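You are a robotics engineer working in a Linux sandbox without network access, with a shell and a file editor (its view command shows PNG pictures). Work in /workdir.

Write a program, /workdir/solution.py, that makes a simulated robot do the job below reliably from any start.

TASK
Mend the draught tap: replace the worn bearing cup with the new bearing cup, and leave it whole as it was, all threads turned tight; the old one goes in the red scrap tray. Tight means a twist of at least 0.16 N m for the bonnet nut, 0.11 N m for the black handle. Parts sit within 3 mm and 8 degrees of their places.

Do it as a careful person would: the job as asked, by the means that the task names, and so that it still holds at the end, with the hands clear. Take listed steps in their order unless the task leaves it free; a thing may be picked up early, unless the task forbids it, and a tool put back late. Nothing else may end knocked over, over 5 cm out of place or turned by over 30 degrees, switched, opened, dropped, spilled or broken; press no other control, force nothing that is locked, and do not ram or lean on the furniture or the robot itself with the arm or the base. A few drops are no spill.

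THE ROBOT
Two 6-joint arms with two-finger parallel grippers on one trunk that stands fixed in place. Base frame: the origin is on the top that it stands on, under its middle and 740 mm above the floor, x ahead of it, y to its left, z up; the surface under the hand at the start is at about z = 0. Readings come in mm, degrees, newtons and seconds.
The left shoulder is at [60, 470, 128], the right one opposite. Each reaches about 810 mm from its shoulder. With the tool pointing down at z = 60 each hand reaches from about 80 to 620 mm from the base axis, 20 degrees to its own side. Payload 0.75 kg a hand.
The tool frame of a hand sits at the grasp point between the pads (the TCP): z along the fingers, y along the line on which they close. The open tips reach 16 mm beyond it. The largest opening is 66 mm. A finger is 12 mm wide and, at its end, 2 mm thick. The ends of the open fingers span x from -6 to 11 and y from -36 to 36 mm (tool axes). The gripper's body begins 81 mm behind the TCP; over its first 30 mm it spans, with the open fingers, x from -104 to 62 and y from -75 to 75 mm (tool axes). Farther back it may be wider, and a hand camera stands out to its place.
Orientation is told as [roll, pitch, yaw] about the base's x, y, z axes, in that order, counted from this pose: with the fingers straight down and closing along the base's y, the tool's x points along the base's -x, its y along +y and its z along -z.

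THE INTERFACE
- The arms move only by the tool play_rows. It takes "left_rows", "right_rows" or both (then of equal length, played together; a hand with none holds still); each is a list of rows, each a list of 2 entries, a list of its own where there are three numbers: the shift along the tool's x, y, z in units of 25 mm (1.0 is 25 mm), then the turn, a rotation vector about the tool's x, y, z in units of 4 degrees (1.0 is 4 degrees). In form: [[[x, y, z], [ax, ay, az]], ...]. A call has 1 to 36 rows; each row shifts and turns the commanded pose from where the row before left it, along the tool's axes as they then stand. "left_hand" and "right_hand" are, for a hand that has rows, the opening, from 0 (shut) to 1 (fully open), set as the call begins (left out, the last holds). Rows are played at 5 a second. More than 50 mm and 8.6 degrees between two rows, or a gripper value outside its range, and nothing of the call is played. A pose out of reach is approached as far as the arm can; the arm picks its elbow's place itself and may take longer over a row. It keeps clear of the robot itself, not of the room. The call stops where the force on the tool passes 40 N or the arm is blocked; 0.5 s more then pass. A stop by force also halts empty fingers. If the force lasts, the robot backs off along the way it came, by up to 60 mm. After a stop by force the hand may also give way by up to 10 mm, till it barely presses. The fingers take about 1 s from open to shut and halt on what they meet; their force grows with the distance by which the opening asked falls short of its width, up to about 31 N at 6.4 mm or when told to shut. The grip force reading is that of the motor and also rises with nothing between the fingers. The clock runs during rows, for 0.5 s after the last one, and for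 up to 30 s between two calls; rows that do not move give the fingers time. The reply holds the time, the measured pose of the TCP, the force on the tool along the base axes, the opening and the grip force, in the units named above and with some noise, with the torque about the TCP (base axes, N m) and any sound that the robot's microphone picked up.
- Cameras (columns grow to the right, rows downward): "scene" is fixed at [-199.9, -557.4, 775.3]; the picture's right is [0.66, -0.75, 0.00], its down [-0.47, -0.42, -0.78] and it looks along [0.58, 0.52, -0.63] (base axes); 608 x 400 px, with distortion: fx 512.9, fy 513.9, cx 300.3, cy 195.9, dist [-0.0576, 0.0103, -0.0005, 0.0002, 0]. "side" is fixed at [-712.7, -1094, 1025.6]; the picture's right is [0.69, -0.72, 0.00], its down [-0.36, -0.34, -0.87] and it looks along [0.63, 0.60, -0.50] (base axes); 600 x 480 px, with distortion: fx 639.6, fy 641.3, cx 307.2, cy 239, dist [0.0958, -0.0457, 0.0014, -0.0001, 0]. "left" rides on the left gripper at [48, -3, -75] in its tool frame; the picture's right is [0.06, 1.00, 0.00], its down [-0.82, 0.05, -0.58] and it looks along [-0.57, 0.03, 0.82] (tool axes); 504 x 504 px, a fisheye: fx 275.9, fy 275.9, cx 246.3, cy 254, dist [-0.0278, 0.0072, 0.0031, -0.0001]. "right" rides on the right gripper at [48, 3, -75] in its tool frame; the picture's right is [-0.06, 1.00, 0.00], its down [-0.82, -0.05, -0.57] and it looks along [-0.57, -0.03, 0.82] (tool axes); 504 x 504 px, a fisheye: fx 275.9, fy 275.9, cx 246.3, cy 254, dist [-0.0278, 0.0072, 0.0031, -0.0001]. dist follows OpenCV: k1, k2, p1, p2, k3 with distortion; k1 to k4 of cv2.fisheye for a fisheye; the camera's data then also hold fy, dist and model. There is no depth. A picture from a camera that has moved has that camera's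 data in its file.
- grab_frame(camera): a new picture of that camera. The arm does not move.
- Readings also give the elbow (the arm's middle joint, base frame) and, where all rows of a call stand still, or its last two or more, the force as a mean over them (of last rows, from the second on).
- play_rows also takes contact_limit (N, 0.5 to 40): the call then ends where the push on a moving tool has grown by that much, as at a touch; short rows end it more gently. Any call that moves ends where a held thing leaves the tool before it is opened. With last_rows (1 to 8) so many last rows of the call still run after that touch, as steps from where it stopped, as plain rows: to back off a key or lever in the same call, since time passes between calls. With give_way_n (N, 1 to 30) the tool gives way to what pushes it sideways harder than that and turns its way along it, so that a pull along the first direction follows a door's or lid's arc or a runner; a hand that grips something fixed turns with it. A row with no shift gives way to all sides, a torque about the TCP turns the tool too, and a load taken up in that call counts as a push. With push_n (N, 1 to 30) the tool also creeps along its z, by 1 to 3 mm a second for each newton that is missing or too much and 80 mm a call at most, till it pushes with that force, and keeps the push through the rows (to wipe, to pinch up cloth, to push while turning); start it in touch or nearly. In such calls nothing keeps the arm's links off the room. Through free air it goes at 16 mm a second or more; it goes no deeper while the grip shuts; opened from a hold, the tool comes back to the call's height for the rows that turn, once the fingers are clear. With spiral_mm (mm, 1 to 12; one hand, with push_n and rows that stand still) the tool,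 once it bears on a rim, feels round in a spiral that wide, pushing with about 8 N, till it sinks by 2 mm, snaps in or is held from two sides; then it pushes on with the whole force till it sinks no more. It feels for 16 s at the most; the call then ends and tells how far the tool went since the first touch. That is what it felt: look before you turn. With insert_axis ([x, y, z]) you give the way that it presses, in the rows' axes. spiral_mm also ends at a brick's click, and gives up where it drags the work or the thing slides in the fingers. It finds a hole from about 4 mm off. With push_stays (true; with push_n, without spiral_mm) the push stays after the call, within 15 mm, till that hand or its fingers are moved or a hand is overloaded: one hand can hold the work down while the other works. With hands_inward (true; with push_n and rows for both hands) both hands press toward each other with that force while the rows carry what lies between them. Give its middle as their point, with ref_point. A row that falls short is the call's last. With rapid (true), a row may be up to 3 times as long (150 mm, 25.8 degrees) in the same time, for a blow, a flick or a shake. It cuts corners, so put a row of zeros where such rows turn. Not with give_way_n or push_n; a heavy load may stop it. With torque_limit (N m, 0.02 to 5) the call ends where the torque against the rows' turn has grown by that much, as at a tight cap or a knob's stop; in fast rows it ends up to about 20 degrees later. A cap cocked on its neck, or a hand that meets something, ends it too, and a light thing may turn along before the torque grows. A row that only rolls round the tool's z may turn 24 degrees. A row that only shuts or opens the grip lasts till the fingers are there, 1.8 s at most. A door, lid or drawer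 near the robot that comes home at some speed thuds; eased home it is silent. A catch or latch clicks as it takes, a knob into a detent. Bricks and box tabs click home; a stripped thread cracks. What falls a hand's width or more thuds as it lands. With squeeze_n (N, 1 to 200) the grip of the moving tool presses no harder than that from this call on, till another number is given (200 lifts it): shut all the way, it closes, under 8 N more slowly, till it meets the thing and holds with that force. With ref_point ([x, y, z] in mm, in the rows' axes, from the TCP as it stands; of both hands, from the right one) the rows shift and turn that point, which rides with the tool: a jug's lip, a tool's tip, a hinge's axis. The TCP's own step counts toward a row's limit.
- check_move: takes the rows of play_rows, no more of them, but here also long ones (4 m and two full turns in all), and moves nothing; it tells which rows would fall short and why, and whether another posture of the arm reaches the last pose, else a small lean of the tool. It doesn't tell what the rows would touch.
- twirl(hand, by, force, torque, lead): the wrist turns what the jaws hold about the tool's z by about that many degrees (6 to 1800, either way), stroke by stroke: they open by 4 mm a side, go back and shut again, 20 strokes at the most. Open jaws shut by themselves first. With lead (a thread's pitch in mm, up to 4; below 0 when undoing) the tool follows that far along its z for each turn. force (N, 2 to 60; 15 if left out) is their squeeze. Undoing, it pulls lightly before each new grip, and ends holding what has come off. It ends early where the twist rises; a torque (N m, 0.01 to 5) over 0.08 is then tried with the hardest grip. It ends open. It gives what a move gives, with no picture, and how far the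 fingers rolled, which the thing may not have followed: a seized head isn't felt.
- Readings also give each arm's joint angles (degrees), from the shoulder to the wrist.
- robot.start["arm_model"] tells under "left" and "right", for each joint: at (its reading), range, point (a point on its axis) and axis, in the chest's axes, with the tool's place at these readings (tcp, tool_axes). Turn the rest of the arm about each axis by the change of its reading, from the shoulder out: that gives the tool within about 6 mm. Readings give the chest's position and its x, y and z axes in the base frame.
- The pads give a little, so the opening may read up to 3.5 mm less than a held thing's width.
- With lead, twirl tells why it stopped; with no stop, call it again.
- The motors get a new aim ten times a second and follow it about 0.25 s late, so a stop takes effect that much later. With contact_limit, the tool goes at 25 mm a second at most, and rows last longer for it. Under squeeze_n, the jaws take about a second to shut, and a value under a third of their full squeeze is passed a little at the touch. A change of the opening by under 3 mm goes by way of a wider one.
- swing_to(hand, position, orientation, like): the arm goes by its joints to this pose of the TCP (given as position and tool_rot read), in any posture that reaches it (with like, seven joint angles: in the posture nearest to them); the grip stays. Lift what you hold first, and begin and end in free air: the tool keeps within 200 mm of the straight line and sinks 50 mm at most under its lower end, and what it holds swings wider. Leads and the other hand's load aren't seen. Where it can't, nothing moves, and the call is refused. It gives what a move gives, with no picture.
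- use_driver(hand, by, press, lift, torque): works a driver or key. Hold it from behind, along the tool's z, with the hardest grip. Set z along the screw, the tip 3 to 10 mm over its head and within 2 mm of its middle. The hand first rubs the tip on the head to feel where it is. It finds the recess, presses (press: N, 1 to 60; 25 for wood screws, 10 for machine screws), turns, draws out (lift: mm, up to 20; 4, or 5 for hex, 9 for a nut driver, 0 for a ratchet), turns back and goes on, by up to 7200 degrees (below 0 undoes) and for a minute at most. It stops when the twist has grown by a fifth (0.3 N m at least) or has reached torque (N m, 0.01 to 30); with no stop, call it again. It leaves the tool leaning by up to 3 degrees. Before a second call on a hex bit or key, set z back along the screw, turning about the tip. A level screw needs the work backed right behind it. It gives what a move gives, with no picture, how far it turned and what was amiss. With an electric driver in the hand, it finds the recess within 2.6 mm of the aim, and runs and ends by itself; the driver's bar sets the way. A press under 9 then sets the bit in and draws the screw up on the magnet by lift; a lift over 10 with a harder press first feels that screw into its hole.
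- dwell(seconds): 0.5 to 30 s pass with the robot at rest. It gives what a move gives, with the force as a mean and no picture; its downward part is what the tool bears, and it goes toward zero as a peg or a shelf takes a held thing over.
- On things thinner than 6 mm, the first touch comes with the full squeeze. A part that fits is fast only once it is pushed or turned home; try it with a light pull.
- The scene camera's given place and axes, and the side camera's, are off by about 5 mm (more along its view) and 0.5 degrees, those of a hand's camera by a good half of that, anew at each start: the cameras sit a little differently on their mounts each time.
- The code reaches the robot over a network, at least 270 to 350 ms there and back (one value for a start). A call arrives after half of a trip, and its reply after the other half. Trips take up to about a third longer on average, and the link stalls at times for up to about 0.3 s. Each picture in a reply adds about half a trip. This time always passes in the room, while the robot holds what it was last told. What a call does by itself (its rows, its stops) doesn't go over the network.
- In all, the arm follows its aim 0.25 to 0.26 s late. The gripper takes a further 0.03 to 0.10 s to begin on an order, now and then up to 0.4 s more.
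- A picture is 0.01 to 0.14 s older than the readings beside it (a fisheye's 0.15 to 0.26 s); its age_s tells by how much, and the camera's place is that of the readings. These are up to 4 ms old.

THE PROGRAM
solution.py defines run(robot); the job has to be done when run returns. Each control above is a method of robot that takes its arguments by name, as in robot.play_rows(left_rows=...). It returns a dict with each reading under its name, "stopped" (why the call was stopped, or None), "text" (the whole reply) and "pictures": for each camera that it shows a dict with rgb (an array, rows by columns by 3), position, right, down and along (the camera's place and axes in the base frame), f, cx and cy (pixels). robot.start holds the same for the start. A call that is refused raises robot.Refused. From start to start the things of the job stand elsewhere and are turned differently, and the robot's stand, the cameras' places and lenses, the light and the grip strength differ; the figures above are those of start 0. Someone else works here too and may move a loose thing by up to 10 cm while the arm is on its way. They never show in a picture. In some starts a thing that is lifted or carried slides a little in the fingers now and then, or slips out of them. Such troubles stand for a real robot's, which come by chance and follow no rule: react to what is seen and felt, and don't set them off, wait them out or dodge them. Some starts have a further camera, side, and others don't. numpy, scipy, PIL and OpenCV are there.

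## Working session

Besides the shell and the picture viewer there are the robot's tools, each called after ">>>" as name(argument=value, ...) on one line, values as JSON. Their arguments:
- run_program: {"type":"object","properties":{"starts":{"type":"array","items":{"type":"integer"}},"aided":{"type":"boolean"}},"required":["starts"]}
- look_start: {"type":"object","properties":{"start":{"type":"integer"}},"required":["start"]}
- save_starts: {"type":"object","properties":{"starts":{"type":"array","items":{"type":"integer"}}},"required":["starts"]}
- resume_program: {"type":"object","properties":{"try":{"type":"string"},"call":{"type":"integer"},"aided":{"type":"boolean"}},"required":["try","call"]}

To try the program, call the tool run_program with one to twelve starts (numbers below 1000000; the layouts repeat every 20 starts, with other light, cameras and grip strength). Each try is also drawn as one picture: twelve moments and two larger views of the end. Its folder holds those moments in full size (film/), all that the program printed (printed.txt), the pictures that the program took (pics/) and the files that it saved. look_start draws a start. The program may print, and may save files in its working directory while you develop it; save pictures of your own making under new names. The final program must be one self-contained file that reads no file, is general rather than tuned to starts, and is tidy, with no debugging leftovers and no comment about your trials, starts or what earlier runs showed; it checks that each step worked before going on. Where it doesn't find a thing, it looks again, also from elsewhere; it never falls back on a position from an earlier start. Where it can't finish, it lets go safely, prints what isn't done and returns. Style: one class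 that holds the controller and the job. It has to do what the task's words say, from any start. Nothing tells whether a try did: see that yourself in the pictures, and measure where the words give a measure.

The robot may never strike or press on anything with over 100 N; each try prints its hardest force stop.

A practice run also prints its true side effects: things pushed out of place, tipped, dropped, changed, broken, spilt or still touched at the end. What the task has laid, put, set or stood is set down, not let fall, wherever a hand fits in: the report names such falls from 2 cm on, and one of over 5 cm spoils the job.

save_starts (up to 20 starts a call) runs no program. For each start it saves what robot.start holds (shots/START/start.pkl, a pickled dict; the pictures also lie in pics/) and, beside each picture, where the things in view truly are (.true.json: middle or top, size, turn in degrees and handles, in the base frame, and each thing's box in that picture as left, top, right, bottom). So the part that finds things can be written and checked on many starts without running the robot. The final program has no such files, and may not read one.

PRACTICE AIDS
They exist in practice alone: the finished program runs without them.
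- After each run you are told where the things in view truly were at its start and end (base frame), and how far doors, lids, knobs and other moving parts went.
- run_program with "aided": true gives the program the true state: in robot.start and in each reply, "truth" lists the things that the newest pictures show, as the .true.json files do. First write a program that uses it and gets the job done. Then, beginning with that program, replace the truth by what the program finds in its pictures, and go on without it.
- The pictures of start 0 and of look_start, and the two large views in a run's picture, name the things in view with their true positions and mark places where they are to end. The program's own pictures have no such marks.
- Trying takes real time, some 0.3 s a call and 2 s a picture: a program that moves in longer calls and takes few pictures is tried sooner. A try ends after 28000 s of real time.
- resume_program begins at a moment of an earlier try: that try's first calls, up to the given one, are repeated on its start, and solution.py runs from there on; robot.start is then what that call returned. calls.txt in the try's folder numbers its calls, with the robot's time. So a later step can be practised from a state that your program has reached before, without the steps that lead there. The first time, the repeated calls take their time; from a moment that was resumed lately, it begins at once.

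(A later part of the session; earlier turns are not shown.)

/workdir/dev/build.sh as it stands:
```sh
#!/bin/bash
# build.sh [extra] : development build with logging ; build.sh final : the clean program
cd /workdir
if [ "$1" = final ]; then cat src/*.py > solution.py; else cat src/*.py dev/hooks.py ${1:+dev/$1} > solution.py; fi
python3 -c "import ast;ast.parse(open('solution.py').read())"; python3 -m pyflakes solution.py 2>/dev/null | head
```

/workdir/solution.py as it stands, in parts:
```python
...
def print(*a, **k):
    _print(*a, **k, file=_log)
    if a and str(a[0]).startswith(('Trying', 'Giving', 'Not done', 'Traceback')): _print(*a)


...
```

```bash
cd /workdir; cat src/30_arm.py
```

```text
class TapMender:
    """The controller of both arms, and the job."""

    def __init__(self, robot):
        self.robot = robot
        self.arms = [make_arm(robot.start, hand) for hand in HANDS]
        self.note(robot.start)
        for arm in self.arms:
            arm.aim = arm.read
            mounted = make_view(robot.start["pictures"][arm.name]).pose @ np.linalg.inv(arm.camera)
            arm.camera_offset = mounted[:3, 3] - arm.read[:3, 3]
        self.steps = ([(self.strip, part) for part in (HANDLE, COLLAR, NUT, WASHER)] + [(self.scrap, WORN_CUP)]
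                      + [(self.refit, part) for part in (NEW_CUP, WASHER, NUT, COLLAR, HANDLE)] + [(self.straighten, HANDLE)])
        self.work = None
        self.stack = {WORN_CUP, WASHER, NUT, COLLAR, HANDLE}
        self.places = {}
        self.barred = []
        self.last_seen = np.zeros(3)
        self.tray = None
        self.overviews = []
        self.table_votes, self.paper_votes = np.zeros((2,) + CHART.shape[:2])
        self.from_things = self.from_paper = np.full(CHART.shape[:2], 500.0)

    # ------------------------------------------------------------ readings and rows

    def note(self, reply):
        for arm in self.arms:
            if arm.name + "_position" in reply:
                turn = Rotation.from_euler("xyz", reply[arm.name + "_tool_rot"], degrees=True).as_matrix()
                arm.read = frame(turn @ FINGERS_DOWN, reply[arm.name + "_position"])
                coarse = np.radians(np.array(reply[arm.name + "_joint angles"])[JOINTS])
                fine = inverse(arm, arm.read, coarse)
                arm.joints = coarse if fine is None else fine
                arm.opening = reply[arm.name + "_opening"]
                arm.force = np.array(reply[arm.name + "_force"])
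                arm.twist = reply[arm.name + "_torque"][2]

    def call(self, control, **arguments):
        reply = getattr(self.robot, control)(**arguments)
        self.note(reply)
        return reply

    def tool(self, arm):
        """Where the tool truly is on the bench."""
        return true_tool(arm, arm.joints, arm.errors)

    def foot(self, arm):
        """Where the held part's foot is on the bench."""
        return (self.tool(arm) @ arm.hold)[:3, 3]

    def play(self, arm, aims, opening=None):
        """Play one row for each aim. A stop, or the loss of the held part, is a mishap."""
        options = {} if opening is None else {arm.name + "_hand": float(np.clip(opening / FULL_OPENING, 0, 1))}
        arm.parked = False
        for first in range(0, len(aims), 36):
            rows = []
            for aim in aims[first:first + 36]:
                step, arm.aim = np.linalg.inv(arm.aim) @ aim, aim
                rows.append([(step[:3, 3] / 25).tolist(), (np.degrees(rotvec(step[:3, :3])) / 4).tolist()])
            stopped = self.call("play_rows", **{arm.name + "_rows": rows}, **options)["stopped"]
            if stopped:
                arm.aim = arm.read
            if arm.part and arm.opening < arm.part.width - 5:
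                part, arm.part = arm.part, None
                self.last_seen = self.foot(arm)
                raise Mishap(f"the {part.name} left the fingers")
            if stopped:
                raise Mishap(f"the {arm.name} arm was stopped: {stopped}")

    def shift(self, arm, shift, pace=10):
        self.play(arm, line(arm.aim, shifted(arm.aim, shift), pace))

    def roll(self, arm, degrees, pitch=0.0, pace=23.9, rest=0):
        """Roll about the tool's axis, anticlockwise from above, rising by a pitch for each turn."""
        count = int(np.ceil(abs(degrees) / pace + 1e-6))
        aims = [arm.aim @ frame(rotation(-UP * np.radians(angle)), -UP * pitch * angle / 360)
                for angle in np.linspace(0, degrees, count + 1)[1:]]
        self.play(arm, aims + aims[-1:] * rest)

    def rolled(self, arm):
        """How far the wrist is rolled, anticlockwise from above, in degrees."""
        return arm.side * np.degrees(arm.joints[5])

    # ------------------------------------------------------------ moves on the bench

    def aim_for(self, arm, pose):
        joints = joints_for(arm, pose, arm.joints)
        if joints is None:
            raise Mishap(f"a pose is out of the {arm.name} arm's reach")
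        return forward(arm, joints)[0]

    def tool_for(self, arm, point, yaw):
        """The tool pose that brings the TCP, or the held part's foot, upright to a point."""
        if arm.part is None:
            return within_reach(arm, upright(point, yaw))
        return within_reach(arm, frame(rotation(UP * np.radians(yaw)), point) @ np.linalg.inv(arm.hold), point)

    def move(self, arm, pose, offset=None, pace=20):
        """Go to a bench pose in a straight line, with the aim set off by what the arm is known to miss."""
        aim = nudged(self.aim_for(arm, pose), arm.droop if offset is None else offset)
        self.play(arm, line(arm.aim, aim, pace))

    def rise(self, arm, height, pace=12):
        """Go straight up until the TCP is at this height."""
        pose = self.tool(arm)
        pivot = self.foot(arm) if arm.part else pose[:3, 3]
        lift = UP * max(0, height - pose[2, 3])
        self.move(arm, within_reach(arm, shifted(pose, lift), pivot + lift), arm.droop - arm.drag, pace)

    def settle_at(self, arm, pose, within=0.7, tries=4):
        """Come to rest at a bench pose, correcting the aim by what the readings still miss."""
        goal = self.aim_for(arm, pose)
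        for _ in range(tries):
            aim = nudged(goal, arm.droop)
            self.play(arm, line(arm.aim, aim, 7) + shrinking_spiral(arm, aim))
            miss = difference(goal, arm.read)
            if miss[5] < -4 and arm.force[2] > 11:
                raise Mishap(f"the {arm.name} hand meets something on its way down")
            arm.droop = arm.droop + miss * [0.7, 0.7, 0.7, 1, 1, 1]
            if np.linalg.norm(miss[3:] * [1, 1, 0.5]) < within:
                break

    def lower_to(self, arm, pose, top=20, within=1.5):
        """Come down on a bench pose in steps, each of which corrects what the one before missed.
        Gives the offset with which the aim should go on downward. A pose that is not reached stays barred."""
        def above(height):
            pivot = (pose @ arm.hold if arm.part else pose)[:3, 3] + UP * height
            return within_reach(arm, shifted(pose, UP * height), pivot)
        self.barred.append(pose)
        self.settle_at(arm, above(top), within)
        on_table = pose[2, 3] < 90
        offset = arm.droop + arm.drag * on_table
        for step, height in enumerate((10, 4) + (0,) * 7):
            self.move(arm, above(height), offset, 5)
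            miss = difference(self.aim_for(arm, above(height)), arm.read)
            offset = offset + miss * [0.3, 0.3, 0.3, 0.8, 0.8, 0.6] * (1 if height else 0.7)
            if height == 4 and on_table:
                arm.drag = offset - arm.droop
            slack = 1.5 + 0.25 * step
            if height == 0 and (arm.part or (abs(miss[5]) < slack and level_distance(miss[3:], 0) < slack + 0.5)):
                self.barred.pop()
                return offset
        raise Mishap(f"the {arm.name} hand does not come to its place")

    def feel_down(self, arm, height):
        """Go on down in small steps until the held part rests, as it should at this height, then ease off.
        The less the hand bears and the higher it is, the more steps it must stand still for."""
        heights = [self.foot(arm)[2]]
        lowest = height - max(12, self.tool(arm)[2, 3] - TIP - heights[0])
        while arm.force[2] < 17:
            still = 6 if arm.force[2] < 3.5 else 3 if heights[-1] > height + 2.5 else 2
            if len(heights) > still and heights[-1 - still] - heights[-1] < 1.6:
                break
            self.shift(arm, -2.5 * UP)
            heights.append(self.foot(arm)[2])
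            if heights[-1] < lowest:
                raise Mishap(f"the {arm.part.name} found no rest")
        self.shift(arm, 5 * UP)

    def room(self, points, without=None):
        """How far each point is from the things on the table, apart from one part. The leaflet leans away from the robot."""
        base, height = base_pose(self.arms[0], self.arms[0].errors), points[..., 2]
        posts = [(np.zeros(3), 17, 125), (np.zeros(3), 13, 212 if HANDLE in self.stack else LEVER_TOP), (base[:3, 3], 60, 1000)]
        posts += [([x, 0, 0], 22, 92) for x in (-27, 25, 42)] + [([62, y, 0], 6, 94) for y in range(-24, 25, 8)]
        posts += [(foot, part.radius, part.height) for part, foot in self.places.items() if part is not without]
        solids = [(level_distance(points, foot) - radius, top) for foot, radius, top in posts]
        solids += [(on_chart(self.from_things, points), 32),
                   (on_chart(self.from_paper, points - 0.45 * height[..., None] * base[:3, 0]), 270)]
        return np.min([np.where((aside > 0) & (height > top), np.hypot(aside, height - top), np.maximum(aside, height - top))
                       for aside, top in solids], 0)

    def hand_points(self, arm):
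        points = gripper_points(arm.opening)
        if arm.part is None:
            return points
        return np.vstack([points, apply(arm.hold, circle(arm.part.radius, 0, np.arange(6)))])

    def travel(self, arm, pose, opening=None):
        """Go to a pose in the open along the clearest of some routes."""
        goal = posture(arm, pose)
        if goal is None:
            raise Mishap(f"a pose is out of the {arm.name} arm's reach")
        ends, points, best = (self.tool(arm), pose), self.hand_points(arm), None
        heights = np.array([0, 100, 180]) + arm.hold[2, 3] if arm.part else (0, 130, 200, 260)
        for height, back in itertools.product(heights, (0, 110)) if arm.oriented else [(0, 0)]:
            corners = [posture(arm, within_reach(arm, shifted(end, UP * shortfall(end[2, 3], height)
                                                              + back * unit((shoulder(arm) - end[:3, 3]) * [1, 1, 0]))))
                       for end in ends if back or end[2, 3] < height]
            if any(corner is None for corner in corners):
                continue
            route = [arm.joints]
            for corner in corners + [goal]:
                route += joint_line(arm, route[-1], corner, 30 if arm.part else 40) + [corner]
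            swept = np.array([apply(true_tool(arm, joints, arm.errors), points) for joints in route])
            gaps = np.minimum(self.room(swept), swept[..., 2] + 10).min(1)
            cost = (shortfall(gaps, 45) ** 2 + 3 * shortfall(gaps, 20) ** 2 + 15).sum()
            if best is None or cost < best[0]:
                best = (cost, route)
        aims = [nudged(forward(arm, joints)[0], arm.droop) for joints in best[1][1:]]
        self.play(arm, line(arm.aim, aims[0], 45) + aims[1:], opening)

    def before_chest(self, arm, x, y, z, yaw):
        """A bench pose given in the base frame, with y and yaw counted toward the arm's own side."""
        return within_reach(arm, base_pose(arm, arm.errors) @ upright([x, arm.side * y, z], arm.side * yaw))

    def park(self, arm):
        if not arm.parked:
            self.travel(arm, self.before_chest(arm, 280, 440, 300, 0))
            arm.parked = True

    def use(self, arm):
        """Clear the bench of the other arm, and let this one learn its errors if it has not yet."""
        self.park(self.other(arm))
        if arm.oriented and not arm.studied:
            self.study(arm)
        return arm

    def other(self, arm):
        return next(other for other in self.arms if other is not arm)

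    # ------------------------------------------------------------ looking

    def picture(self, arm):
        """A picture from the hand's camera, once the arm has come to rest."""
        view = make_view(self.call("grab_frame", camera=arm.name)["pictures"][arm.name])
        fine = inverse(arm, shifted(view.pose @ np.linalg.inv(arm.camera), -arm.camera_offset), arm.joints)
        view.joints, view.opening = arm.joints if fine is None else fine, arm.opening
        return view

    def look(self, arm):
        view = self.picture(arm)
        locate(arm, view)
        return view

    def chart(self, view):
        """Add what a picture shows of the free table, the leaflet and the tray to the chart."""
        pixels = project(view, CHART)
        colour = sample(view.colour, pixels)
        seen = in_picture(view, pixels) & (level_distance(CHART, view.pose[:3, 3]) < 1.9 * view.pose[2, 3])
        self.table_votes += seen & is_table(colour)
        self.paper_votes += seen & has_tint(colour, WHITE)
        if self.tray is None:
            self.spot_tray(view)
        white = ndimage.binary_closing((self.paper_votes > self.table_votes) & (level_distance(CHART, 0) > 85), iterations=2)
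        paper = ndimage.binary_dilation(ndimage.binary_opening(white, iterations=4), iterations=3, mask=white)
        self.from_things = distance_to(ndimage.binary_opening(self.table_votes == 0))
        self.from_paper = distance_to(paper) - distance_to(~paper)
        self.overviews.append(view)

    def spot_tray(self, view):
        """Take the tray's place from a picture, if it shows there."""
        self.tray = find_tray(view)
        if self.tray is not None:
            self.table_votes[level_distance(CHART, self.tray) < 50] = 0

    def orient(self, arm):
        """Look round from above until the camera's mount is known and the tap is found."""
        self.use(arm)
        views, mounted = [], False
        for place in LOOKOUTS:
            self.travel(arm, self.before_chest(arm, *place))
            views.append(self.picture(arm))
            mounted = mounted or (len(views) >= 3 and fit_mount(arm, views))
            if mounted and find_tap(arm, views):
                arm.oriented = True
                for view in views:
                    self.chart(view)
                return
        raise Unfinished(f"the {arm.name} hand's camera did not find the tap")

    def study(self, arm):
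        """Look at the tap's plate from several sides and heights to learn the arm's errors."""
        home = shoulder(arm)
        beyond = shortfall(530, level_distance(home, 0))
        seen = 0
        for bearing, distance, height in ((0, 150, 230), (0, 165, 100), (45, 155, 150), (20, 150, 220),
                                          (-40, 160, 135), (-35, 150, 230)):
            angle = np.arctan2(home[1], home[0]) + arm.side * np.radians(bearing)
            self.travel(arm, self.tool_for(arm, circle(distance + beyond / 2, height, angle), np.degrees(angle) + 180))
            view = self.look(arm)
            seen += view.fit is not None
            self.chart(view)
        if seen < 3:
            raise Unfinished(f"the {arm.name} hand's camera cannot make out the tap's plate")
        arm.studied = True
```

```bash
cd /workdir; sed -n 1,270p src/40_job.py
```

```text
    # ------------------------------------------------------------ gripping

    def shut_on(self, arm, part):
        self.play(arm, [arm.aim], opening=0)
        if abs(arm.opening - part.width) > 3:
            raise Mishap(f"the fingers did not close on the {part.name}")
        arm.part = part

    def grip(self, arm, part, foot, view=None):
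        """Take hold of a part whose foot stands here, as a picture just taken shows it or else by the arm's model."""
        error = np.zeros(6) if view is None else difference(view.tool, self.tool(arm))
        self.shut_on(arm, part)
        tool, height = nudged(self.tool(arm), error), min(part.grip, 0.6 * part.height)
        arm.hold = held_pose(apply(np.linalg.inv(tool), foot + UP * height), UP @ tool[:3, :3], height)

    def let_go(self, arm, gap=26):
        opening, arm.part = arm.opening + gap, None
        self.play(arm, [arm.aim], opening=opening)

    def check_hold(self, arm):
        """See how the part lies in the fingers; gives the picture."""
        view = self.look(arm)
        arm.hold = find_held(view, arm.part, arm.hold)
        return view

    def grip_pose(self, arm, part, foot, yaw):
        """The tool pose around a standing part; a thin ring is taken by the middle of the fingertips."""
        pose = upright(foot + UP * part.grip, yaw) @ frame(origin=[0 if part.thread else -2, 0, 0])
        return within_reach(arm, pose, foot + UP * part.height / 2)

    def stance(self, arm, part, pose, spare=28):
        """A score for a pose of the hand round a part, with so much opening to spare: high where the hand has room,
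        the joints are at ease and nothing has barred the way before."""
        joints, points = posture(arm, pose), gripper_points(2 * part.radius + spare)
        if joints is None:
            return -np.inf
        gap, tips = self.room(apply(pose, points), part), points[:, 2] > -25
        return (min(gap[~tips].min(), 30) + np.interp(gap[tips].min(), [0, 5, 12], [-12, 2.5, 6]) - 2 * abs(joints[5])
                - 50 * shortfall(joints[[2, 4]], [0.35, 0.8]).sum()
                - 20 * sum(rows_needed(pose, other, 5) < 3 for other in self.barred))

    def best_grip(self, arm, part, foot):
        """The score and the yaw of the clearest and most upright way to stand the hand round a part."""
        poses = {yaw: self.grip_pose(arm, part, foot, yaw) for yaw in range(-180, 180, 15)}
        return max((self.stance(arm, part, pose) - 0.6 * lean_of(pose) - 150 * abs(pose[2, 1]), yaw)
                   for yaw, pose in poses.items())

    def best_arm(self, part, foot):
        return max(self.arms, key=lambda arm: self.best_grip(arm, part, foot)[0] + 10 * (arm is self.work))

    # ------------------------------------------------------------ on the table

    def free_spot(self, *arms, clearance=60, reach=545):
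        """A free place on the table near the tap that these arms reach well."""
        base = base_pose(arms[0], arms[0].errors)[:3, 3]
        cost = (np.abs(level_distance(CHART, 0) - 150) + 6 * shortfall(self.room(CHART), clearance)
                + 2 * shortfall(self.from_paper, 160) + 4 * shortfall(level_distance(CHART, base), 200))
        for arm in arms:
            span = level_distance(CHART, shoulder(arm))
            cost += 0.3 * span + 4 * (shortfall(reach, span) + shortfall(span, 270))
        return CHART[np.unravel_index(cost.argmin(), cost.shape)]

    def spots(self, view, part, near, reach):
        """What spot_part gives, less what lies on the tap, the leaflet or another part."""
        others = [(foot, other.radius + 4) for other, foot in self.places.items() if other.name != part.name]
        return [(score, foot) for score, foot in spot_part(view, part, near, reach)
                if on_chart(self.from_paper, foot) > 10
                and all(level_distance(foot, other) > gap for other, gap in others + [(np.zeros(3), 45)])]

    def find_part(self, view, part, near):
        return confirm_part(view, part, [near] + [foot for _, foot in self.spots(view, part, near, 140)])

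    def sightings(self, shapes, views):
        """Places where these pictures may show one of these shapes, likeliest first."""
        spots, places = [spot for view in views for shape in shapes for spot in self.spots(view, shape, np.zeros(3), 600)], []
        while len(places) < 3:
            weights = [sum(score ** 3 for score, other in spots if level_distance(foot, other) < 20) + own ** 3
                       for own, foot in spots]
            if max(weights, default=0) < 0.2:
                break
            places.append(spots[int(np.argmax(weights))][1])
            spots = [spot for spot in spots if level_distance(spot[1], places[-1]) >= 25]
        return places

    def look_over(self, arm, part, place):
        over = place * [1, 1, 0] + UP * (130 + 80 * (level_distance(place, 0) < 120))
        self.travel(self.use(arm), self.grip_pose(arm, part, over, self.best_grip(arm, part, over)[1]), opening=FULL_OPENING)
        return self.look(arm)

    def search(self, part):
        """Places where a part may stand or lie: seen from over where it was last, then from all round."""
        shapes = (part, lump(part))
        yield from self.sightings(shapes, [self.look_over(self.best_arm(part, self.last_seen), part, self.last_seen)])[:1]
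        for arm in (self.work, self.other(self.work)):
            self.use(arm)
            views = []
            for place in LOOKOUTS:
                self.travel(arm, self.before_chest(arm, *place), opening=FULL_OPENING)
                views.append(self.look(arm))
                self.chart(views[-1])
            yield from self.sightings(shapes, views)

    def examine(self, arm, part, near):
        """What how_it_lies makes of a place, seen from three sides."""
        yaw, views = self.best_grip(arm, part, near + UP * 80)[1], []
        for turn in (0, 60, -60, 120, -120):
            pose = self.grip_pose(arm, part, near + UP * 80, yaw + turn)
            if len(views) < 3 and (turn == 0 or self.stance(arm, part, pose) > 5):
                self.travel(arm, pose, opening=FULL_OPENING)
                views.append(self.look(arm))
        spots = self.sightings((part, lump(part)), views)
        for spot in [spot for spot in spots if level_distance(spot, near) < 50] + [near]:
            found = how_it_lies(views, part, spot)
            if found:
                return found
        return None

    def turn_over(self, arm, part, middle, axis):
        """Turn a part that lies or stands on its head by a quarter, with the hand tilted to one side and then to
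        the other, and put it down in the open. Where the hand has no room to tilt, the part is only moved.
        Gives the part's new axis."""
        def best(ways, middle):
            return max((self.stance(arm, part, tilted(part, middle, *way), 16), *way) for way in ways)
        del self.places[part]
        spot, yaw, lies = self.free_spot(arm, clearance=130, reach=480), bearing_of(axis), abs(axis[2]) < 0.5
        ways = [(yaw, TILT), (yaw + 180, -TILT)] + [(yaw, -TILT), (yaw + 180, TILT)] * (not part.thread)
        ways = ways if lies else list(itertools.product(range(0, 360, 30), (TILT, -TILT)))
        score, yaw, tilt = best(ways, middle)
        if score < (28 if level_distance(middle, spot) > 25 else 10):
            _, yaw, tilt = best([(yaw, 0) for yaw, _ in ways], middle)
        pose = within_reach(arm, tilted(part, middle, yaw, tilt), middle)
        self.travel(arm, within_reach(arm, shifted(pose, 60 * UP), middle + 60 * UP), opening=2 * part.radius + 16)
        self.lower_to(arm, pose)
        self.shut_on(arm, part)
        tool, height = self.tool(arm), (part.height if lies == bool(tilt) else part.width + 1) / 2
        arm.hold = held_pose(apply(np.linalg.inv(tool), middle), UP @ tool[:3, :3] * [-1 if tilt else 1, 0, 1], height)
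        self.rise(arm, 75)
        yaw = max(range(-180, 180, 15), key=lambda yaw: sum(best([(yaw, tilt)], spot + UP * height)[0] for tilt in (TILT, -TILT)))
        self.travel(arm, self.tool_for(arm, spot + UP * 40, yaw))
        self.set_down(arm, spot, yaw)
        return self.tool(arm)[:3, :3] @ (axis @ tool[:3, :3])

    def stand_up(self, part, near):
        """Look closely at a place and turn the part there onto its foot. Tells whether the part is there."""
        expected = np.zeros(3)
        for _ in range(7):
            arm = self.use(self.best_arm(part, near))
            found = self.examine(arm, part, near)
            if not found and not expected.any():
                return False
            if not found:
                break
            middle, axis = found
            self.places[part] = self.last_seen = middle * [1, 1, 0]
            if axis[2] > 0.5:
                return True
            expected = self.turn_over(arm, part, middle, -axis if axis[:2] @ expected[:2] < -0.5 else axis)
            near = self.places[part]
        raise Mishap(f"the {part.name} does not stay standing")

    def whereabouts(self, part):
        """Places where a part stands: where it was left, else where a search finds it and stands it up."""
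        if part in self.places:
            yield self.places[part]
            self.last_seen = self.places.pop(part)
        for near in self.search(part):
            if self.stand_up(part, near):
                yield self.places[part]
                del self.places[part]

    def close_in(self, part, foot, taker):
        """Follow a part with the camera and grip it. Gives the arm, or None where the part is not there."""
        arm = None
        for _ in range(9):
            if arm is None:
                arm = self.use(taker or self.best_arm(part, foot))
                yaw = self.best_grip(arm, part, foot)[1]
                self.travel(arm, self.grip_pose(arm, part, foot + UP * 75, yaw), opening=2 * part.radius + 28)
                seen = self.find_part(self.look(arm), part, foot)
                if seen is None:
                    return None
                moved, foot = level_distance(seen, foot), seen
                self.places[part] = foot
                if moved > 4:
                    arm = None
                    continue
            self.lower_to(arm, self.grip_pose(arm, part, foot, yaw))
            view = self.look(arm)
            seen = self.find_part(view, part, foot)
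            if seen is not None:
                self.places[part] = foot = seen
                ahead, aside, below = apply(np.linalg.inv(view.tool), self.grip_pose(arm, part, foot, yaw)[:3, 3])
                if abs(ahead) < 1.8 and abs(aside) < 3.5 and abs(below) < 2.5:
                    self.grip(arm, part, foot, view)
                    return arm
            if seen is None or np.hypot(ahead, aside) > 8:
                self.rise(arm, part.grip + 75)
                arm = None
        raise Mishap(f"the hand did not get round the {part.name}")

    def pick_up(self, part, taker=None):
        for foot in self.whereabouts(part):
            arm = self.close_in(part, foot, taker)
            if arm:
                self.rise(arm, part.grip + 45)
                self.check_hold(arm)
                self.places.pop(part)
                return arm
        raise Unfinished(f"the {part.name} was not found")

    def hover(self, arm, spot):
        """Carry the held part to above a place; gives the yaw to set it down with."""
        yaw = self.best_grip(arm, arm.part, spot)[1]
        self.travel(arm, self.tool_for(arm, spot + UP * 60, yaw))
        return yaw

    def set_down(self, arm, spot, yaw):
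        """Lower the held part until it stands, let go and draw back; gives a picture of it."""
        part = arm.part
        self.lower_to(arm, self.tool_for(arm, spot + UP * 7, yaw), within=4)
        self.feel_down(arm, spot[2])
        if self.foot(arm)[2] > spot[2] + 7:
            raise Mishap(f"something is in the way of the {part.name}")
        self.places[part] = self.foot(arm) * [1, 1, 0]
        self.let_go(arm)
        self.rise(arm, part.grip + 70)
        return self.look(arm)

    def put_aside(self, arm, *takers):
        """Stand the held part on a free place of the table."""
        part, spot = arm.part, self.free_spot(arm, *takers)
        yaw = self.hover(arm, spot)
        self.check_hold(arm)
        seen = self.find_part(self.set_down(arm, spot, yaw), part, self.places[part])
        if seen is None:
            raise Mishap(f"the {part.name} does not stand where it was put")
        self.places[part] = seen

    # ------------------------------------------------------------ at the tap

    def at_tap(self, arm, aside, back, height):
        """The pose, looking across the tap, with the TCP or the held part's foot off the lever's axis by so much."""
        return self.tool_for(arm, np.array([-aside, arm.side * back, height], float), -90 * arm.side)

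    def reach_round(self, arm, part):
        """Stand the open fingers around a part on the tap; the handle is entered from the side."""
        pose = self.grip_pose(arm, part, UP * part.seat, -90 * arm.side)
        if part is HANDLE:
            self.travel(arm, self.at_tap(arm, 0, 85, pose[2, 3]), opening=FULL_OPENING)
            self.move(arm, pose)
            self.look(arm)
            self.settle_at(arm, pose)
        else:
            self.travel(arm, self.at_tap(arm, 0, 0, LEVER_TOP + 35), opening=2 * part.radius + 28)
            self.look(arm)
            self.lower_to(arm, pose)

    def leave_tap(self, arm):
        """Draw the open hand back from the tap."""
        if HANDLE in self.stack:
            self.roll(arm, self.side_roll(arm))
            self.move(arm, self.at_tap(arm, 0, 85, self.tool(arm)[2, 3]))
        else:
            self.rise(arm, LEVER_TOP + 25)

    def side_roll(self, arm):
        """The roll that makes the hand look across the tap."""
        return arm.side * np.degrees(posture(arm, self.at_tap(arm, 0, 0, LEVER_TOP))[5]) - self.rolled(arm)

    def regrip(self, arm, roll, recentre=False):
```

```bash
cd /workdir; sed -n 271,540p src/40_job.py
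```

```text
        """Open, roll the wrist to this angle, and shut again on the same part."""
        part, hold = arm.part, arm.hold
        self.let_go(arm, 22)
        self.roll(arm, roll - self.rolled(arm))
        if recentre:
            self.look(arm)
            self.settle_at(arm, upright(UP * (part.seat + part.grip + 3), bearing_of(-self.tool(arm)[:3, 0])), 1.0, 2)
        self.grip(arm, part, UP * part.seat)
        arm.hold = hold

    def unscrew(self, arm):
        """Undo the held part stroke by stroke until a light pull lifts it."""
        part, turned = arm.part, 0
        while turned < part.thread.run + 2400:
            self.regrip(arm, -ROLL_END)
            self.roll(arm, 2 * ROLL_END, PITCH)
            turned += 2 * ROLL_END
            if turned > part.thread.run + 200:
                aim, before = arm.aim, arm.read[2, 3]
                while arm.aim[2, 3] < aim[2, 3] + 22 and arm.force[2] > -10:
                    self.shift(arm, 6 * UP, 3)
                    if arm.read[2, 3] > before + 5:
                        return
                self.play(arm, line(arm.aim, aim, 4))
        raise Unfinished(f"the {part.name} does not come off")

    def take_off(self, part):
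        """Take the topmost part off the tap."""
        arm = self.use(self.work)
        self.reach_round(arm, part)
        self.grip(arm, part, UP * part.seat)
        if part.thread:
            self.unscrew(arm)
        self.rise(arm, LEVER_TOP + 18 + arm.hold[2, 3], 8)
        self.stack.remove(part)
        return arm

    def find_lever(self, arm):
        """See from three sides where the tip of the loose lever leans to."""
        self.travel(arm, self.at_tap(arm, 0, 25, LEVER_TOP + 25), opening=FULL_OPENING)
        tips = []
        for turn in (0, 35, -35):
            yaw = turn - 90 * arm.side
            self.move(arm, self.tool_for(arm, circle(-25, 162, np.radians(yaw)), yaw))
            tip, support = fit_upright(hues(self.look(arm)), LEVER, np.zeros(3), 3.5)
            tips.append(tip * [1, 1, 0] * (support > 0.4))
        self.rise(arm, LEVER_TOP + 25)
        return np.median(tips, 0)

    def feel_round(self, arm, pose, height):
        """Where the held part has stopped above this height, press toward the pose in widening circles.
        Tells whether it has sunk."""
        aim, angles = nudged(self.aim_for(arm, pose), arm.droop), np.linspace(0, 2 * np.pi, 8, endpoint=False)
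        radius = 2
        while radius < 9 and self.foot(arm)[2] > height:
            if radius > 2 and arm.force[2] < 4:
                aim = shifted(aim, -2.5 * UP)
            radius += 1
            self.play(arm, line(arm.aim, aim, 10)[:-1] + [shifted(aim, step) for step in circle(radius, 0, angles)])
        if radius > 2:
            self.play(arm, [shifted(aim, step) for step in circle(np.linspace(radius, 0, 16), 0, np.tile(angles, 2))])
        return self.foot(arm)[2] <= height

    def thread_on(self, arm, tip):
        """Slide the held part over the lever's tip and down until it rests."""
        def at_height(place, height):
            return self.tool_for(arm, place + UP * height, -90 * arm.side)
        part, axis = arm.part, np.zeros(3)
        mouth, rest = 0, part.seat
        if part.thread:
            mouth, rest = part.thread.mouth, part.seat + (part.thread.run + 170) * PITCH / 360
        entry = LEVER_TOP - mouth
        self.travel(arm, self.at_tap(arm, 70, 0, LEVER_TOP + 22))
        self.check_hold(arm)
        self.move(arm, at_height(tip, LEVER_TOP + 22))
        for _ in range(2):
            offset = self.lower_to(arm, at_height(tip, entry + 2), mouth + 18, 0.7)
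            self.move(arm, at_height(tip, entry - 9), offset, 2.5)
            if self.feel_round(arm, at_height(tip, entry - 9), entry - 3.5):
                break
        else:
            raise Mishap(f"the {part.name} does not go over the lever's tip")
        if rest + 5 < self.foot(arm)[2]:
            self.move(arm, at_height(axis, rest + 5), offset, 5)
        self.feel_down(arm, rest)
        if not self.feel_round(arm, at_height(axis, rest - 2), rest + (6 if part in (WASHER, COLLAR) else 3.5)):
            raise Mishap(f"the {part.name} does not come down to its seat")

    def tighten(self, arm, run):
        """Screw the held part down, briskly for so many degrees and then by feel, until its twist is reached."""
        part, turned, idle, twists = arm.part, 0, [], []
        self.regrip(arm, ROLL_END, True)
        while turned < part.thread.run + 1200:
            left = self.rolled(arm) + ROLL_END
            if left < 12:
                self.regrip(arm, ROLL_END)
                twists = []
                continue
            step = 4 if twists and twists[-1] > 0.06 else np.clip(run - turned, 12, min(left, 165))
            self.roll(arm, -step, PITCH, 16, 3)
            turned += step
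            twists.append(arm.twist - np.median(idle or [0.08]))
            if twists[-1] < 0.06:
                idle.append(arm.twist)
            if np.mean(twists[-2:]) > part.thread.twist or (len(twists) > 14 and min(twists[-14:]) > 0.06):
                if max(twists) < part.thread.twist - 0.06:
                    raise Mishap(f"the fingers slip on the {part.name} before it is tight")
                self.roll(arm, 12)
                return
        raise Mishap(f"the {part.name} does not get tight")

    # ------------------------------------------------------------ the steps

    def strip(self, part):
        """Take a part off the tap and stand it on the table."""
        if part in self.stack:
            self.put_aside(self.take_off(part))
        elif part not in self.places:
            self.put_aside(self.pick_up(part))

    def seek_tray(self):
        """Look round until the tray's place is known."""
        for arm, place in itertools.product((self.work, self.other(self.work)), LOOKOUTS):
            if self.tray is None:
                self.travel(self.use(arm), self.before_chest(arm, *place))
                self.chart(self.look(arm))
        if self.tray is None:
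            raise Unfinished("the scrap tray was not found")

    def in_tray(self, part, view):
        """Whether the part is in the tray, as a picture from over the tray shows it."""
        self.spot_tray(view)
        self.seek_tray()
        return shows_in_tray(view, part, self.tray)

    def scrap(self, part):
        """Put the worn part into the tray, by way of the table where only the other arm reaches the tray."""
        self.seek_tray()
        if part not in self.stack and self.in_tray(part, self.look_over(self.best_arm(part, self.tray), part, self.tray)):
            return
        arm = self.take_off(part) if part in self.stack else self.pick_up(part)
        for _ in range(5):
            self.seek_tray()
            taker = self.best_arm(part, self.tray)
            if taker is not arm and level_distance(self.tray, shoulder(arm)) > 655:
                self.put_aside(self.use(arm), taker)
                arm = self.pick_up(part, taker)
            expected, yaw = self.tray, self.hover(self.use(arm), self.tray + UP * 4)
            self.spot_tray(self.check_hold(arm))
            if self.tray is not None and level_distance(expected, self.tray) < 20:
                if not self.in_tray(part, self.set_down(arm, self.tray + UP * 4, yaw)):
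                    raise Mishap(f"the {part.name} does not show in the tray")
                return
        raise Mishap("the tray did not stay put")

    def refit(self, part):
        """Put a part back on the tap."""
        arm, run = self.work, 0
        if part in self.stack:
            self.reach_round(self.use(arm), part)
            self.grip(arm, part, UP * part.seat)
        else:
            tip = self.find_lever(self.use(arm))
            taker = self.pick_up(part)
            if taker is not arm or lean_of(arm.hold) > 6:
                self.put_aside(taker, arm)
                self.pick_up(part, arm)
            self.thread_on(arm, tip)
            self.stack.add(part)
            run = part.thread.run if part.thread else 0
        if part.thread:
            self.tighten(arm, run)
        self.let_go(arm, 40 if part.thread else 26)
        self.leave_tap(arm)

    def straighten(self, part):
        """Pinch the handle from two sides until it stands over its place."""
        arm = self.use(self.work)
        for _ in range(4):
            self.travel(arm, self.at_tap(arm, 0, 45, part.seat + part.grip + 30), opening=FULL_OPENING)
            foot, support = fit_upright(self.look(arm), part, UP * part.seat, 6)
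            if support > 0.4 and level_distance(foot, 0) < 1.8:
                return
            self.reach_round(arm, part)
            for turn in (90, -90):
                self.grip(arm, part, UP * part.seat)
                self.let_go(arm, 40)
                self.roll(arm, arm.side * turn)
            self.leave_tap(arm)
        raise Unfinished(f"the {part.name} does not stand straight")

    def free_hands(self):
        """Stand on the table what a hand carries, and bring the hands into the open."""
        for arm in sorted(self.arms, key=lambda arm: arm.parked):
            at_tap = level_distance(self.tool(arm)[:3, 3], 0) < 25
            if arm.part and arm.part not in self.stack:
                self.rise(arm, (LEVER_TOP + 18 if at_tap else 50) + arm.hold[2, 3])
                self.put_aside(self.use(arm))
            elif at_tap:
                self.let_go(arm, 30)
                self.leave_tap(arm)
            elif not arm.parked:
                self.let_go(arm, 20)
                self.rise(arm, 110)

    def recover(self, part):
        """Free the hands, and feel whether a part that was last at the tap sits on it."""
        self.free_hands()
        self.last_seen = self.places.pop(part, self.last_seen)
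        if part in self.stack or level_distance(self.last_seen, 0) < 40:
            arm = self.use(self.work)
            self.stack.add(part)
            self.reach_round(arm, part)
            self.play(arm, [arm.aim], opening=0)
            found = abs(arm.opening - part.width) < 3
            self.let_go(arm, 40 if part.thread else 26)
            self.leave_tap(arm)
            if not found:
                self.stack.remove(part)

    def attempt(self, step, part):
        """Do a step, and after a mishap recover and do it again."""
        trouble, self.last_seen = None, np.zeros(3)
        for _ in range(7):
            try:
                if trouble:
                    self.recover(part)
                return step(part)
            except Mishap as mishap:
                trouble = str(mishap)
                print(f"Trying again: {trouble}.")
        raise Unfinished(trouble)

    def mend(self):
        for arm in self.arms:
            self.orient(arm)
        self.work = self.use(min(self.arms, key=lambda arm: level_distance(shoulder(arm), 0)))
        for foot in self.sightings([NEW_CUP], self.overviews)[:1]:
            self.places[NEW_CUP] = foot
        while self.steps:
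            self.attempt(*self.steps[0])
            del self.steps[0]
        self.park(self.work)

    def give_up(self, trouble):
        """Let go safely and say what is left to do."""
        print(f"Giving up: {trouble}.")
        print("Not done:", ", ".join(f"{step.__name__} the {part.name}" for step, part in self.steps) or "clear the hands")
        try:
            if self.work:
                self.free_hands()
                for arm in self.arms:
                    self.park(arm)
        except (Mishap, Unfinished, self.robot.Refused) as further:
            print(f"The hands may not be clear: {further}.")


def run(robot):
    mender = TapMender(robot)
    try:
        mender.mend()
    except (Mishap, Unfinished, robot.Refused) as trouble:
        mender.give_up(trouble)
```

```bash
cd /workdir; dev/build.sh final; python3 - <<'E'
import ast,re,collections
src=open('solution.py').read()
t=ast.parse(src)
defs=[]
for n in ast.walk(t):
    if isinstance(n,(ast.FunctionDef,ast.ClassDef)): defs.append(n.name)
for n in t.body:
    if isinstance(n,ast.Assign):
        for x in ast.walk(n.targets[0]):
            if isinstance(x,ast.Name): defs.append(x.id)
for d in defs:
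    if len(re.findall(r'\b'+d+r'\b',src))<2: print('unused',d)
# unused locals / args
for n in ast.walk(t):
    if isinstance(n,ast.FunctionDef):
        st=set(); ld=set()
        for x in ast.walk(n):
            if isinstance(x,ast.Name):
                (st if isinstance(x.ctx,ast.Store) else ld).add(x.id)
            if isinstance(x,ast.arg): st.add(x.arg)
        u=st-ld-{'_','self'}
        if u: print(n.name,u)
print(max(len(l) for l in src.splitlines()), len(src.splitlines()))
print([w for w in ('open(','pickle','truth','debug','TODO','start 0') if w in src])
E
cat dev/endchk.py dev/sm.sh; ls runs | tail -15
```

```text
unused __init__
130 1648
[]
import sys,glob,pickle,numpy as np
for d in sorted(glob.glob('/workdir/runs/'+sys.argv[1]+'*')):
    T={}
    for f in sorted(glob.glob(d+'/v*.pkl'),key=lambda f:int(f.split('/v')[-1].split('_')[0])):
        p=pickle.load(open(f,'rb'))
        for t in p['truth']: T[t['name']]=(t,f.split('/')[-1][:4])
    o=p['origin']
    print(d[-11:],'; '.join(f"{n.split()[-1] if 'worn' not in n else 'worn'} {np.round(np.array(T[n][0]['centre'][:2])-o).astype(int).tolist()} z{T[n][0]['foot_top_z'][0]:.0f} t{T[n][0]['tilt']} {T[n][1]}" for n in ('new bearing cup','friction washer','bonnet nut','brass collar','black handle','ball lever') if n in T))
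#!/bin/bash
# short summary of runs
for d in /workdir/runs/$1*; do echo "== $(basename $d)"; grep -h -A1 '^  ! ' $d/log.txt | grep -v '^--' | cut -c1-250 | head -${2:-12}; grep -h 'Trying\|Giving\|Not done\|TURNED\|Error\|round n=[1-9]\|-> None\|fit black\|end [0-9]' $d/log.txt | sed 's/  */ /g; s/\[ /[/g' | cut -c1-200; done
033_start111
033_start113
033_start114
034_start109
034_start110
034_start111
034_start112
034_start115
034_start116
034_start117
034_start118
034_start119
034_start120
034_start126
034_start128
```

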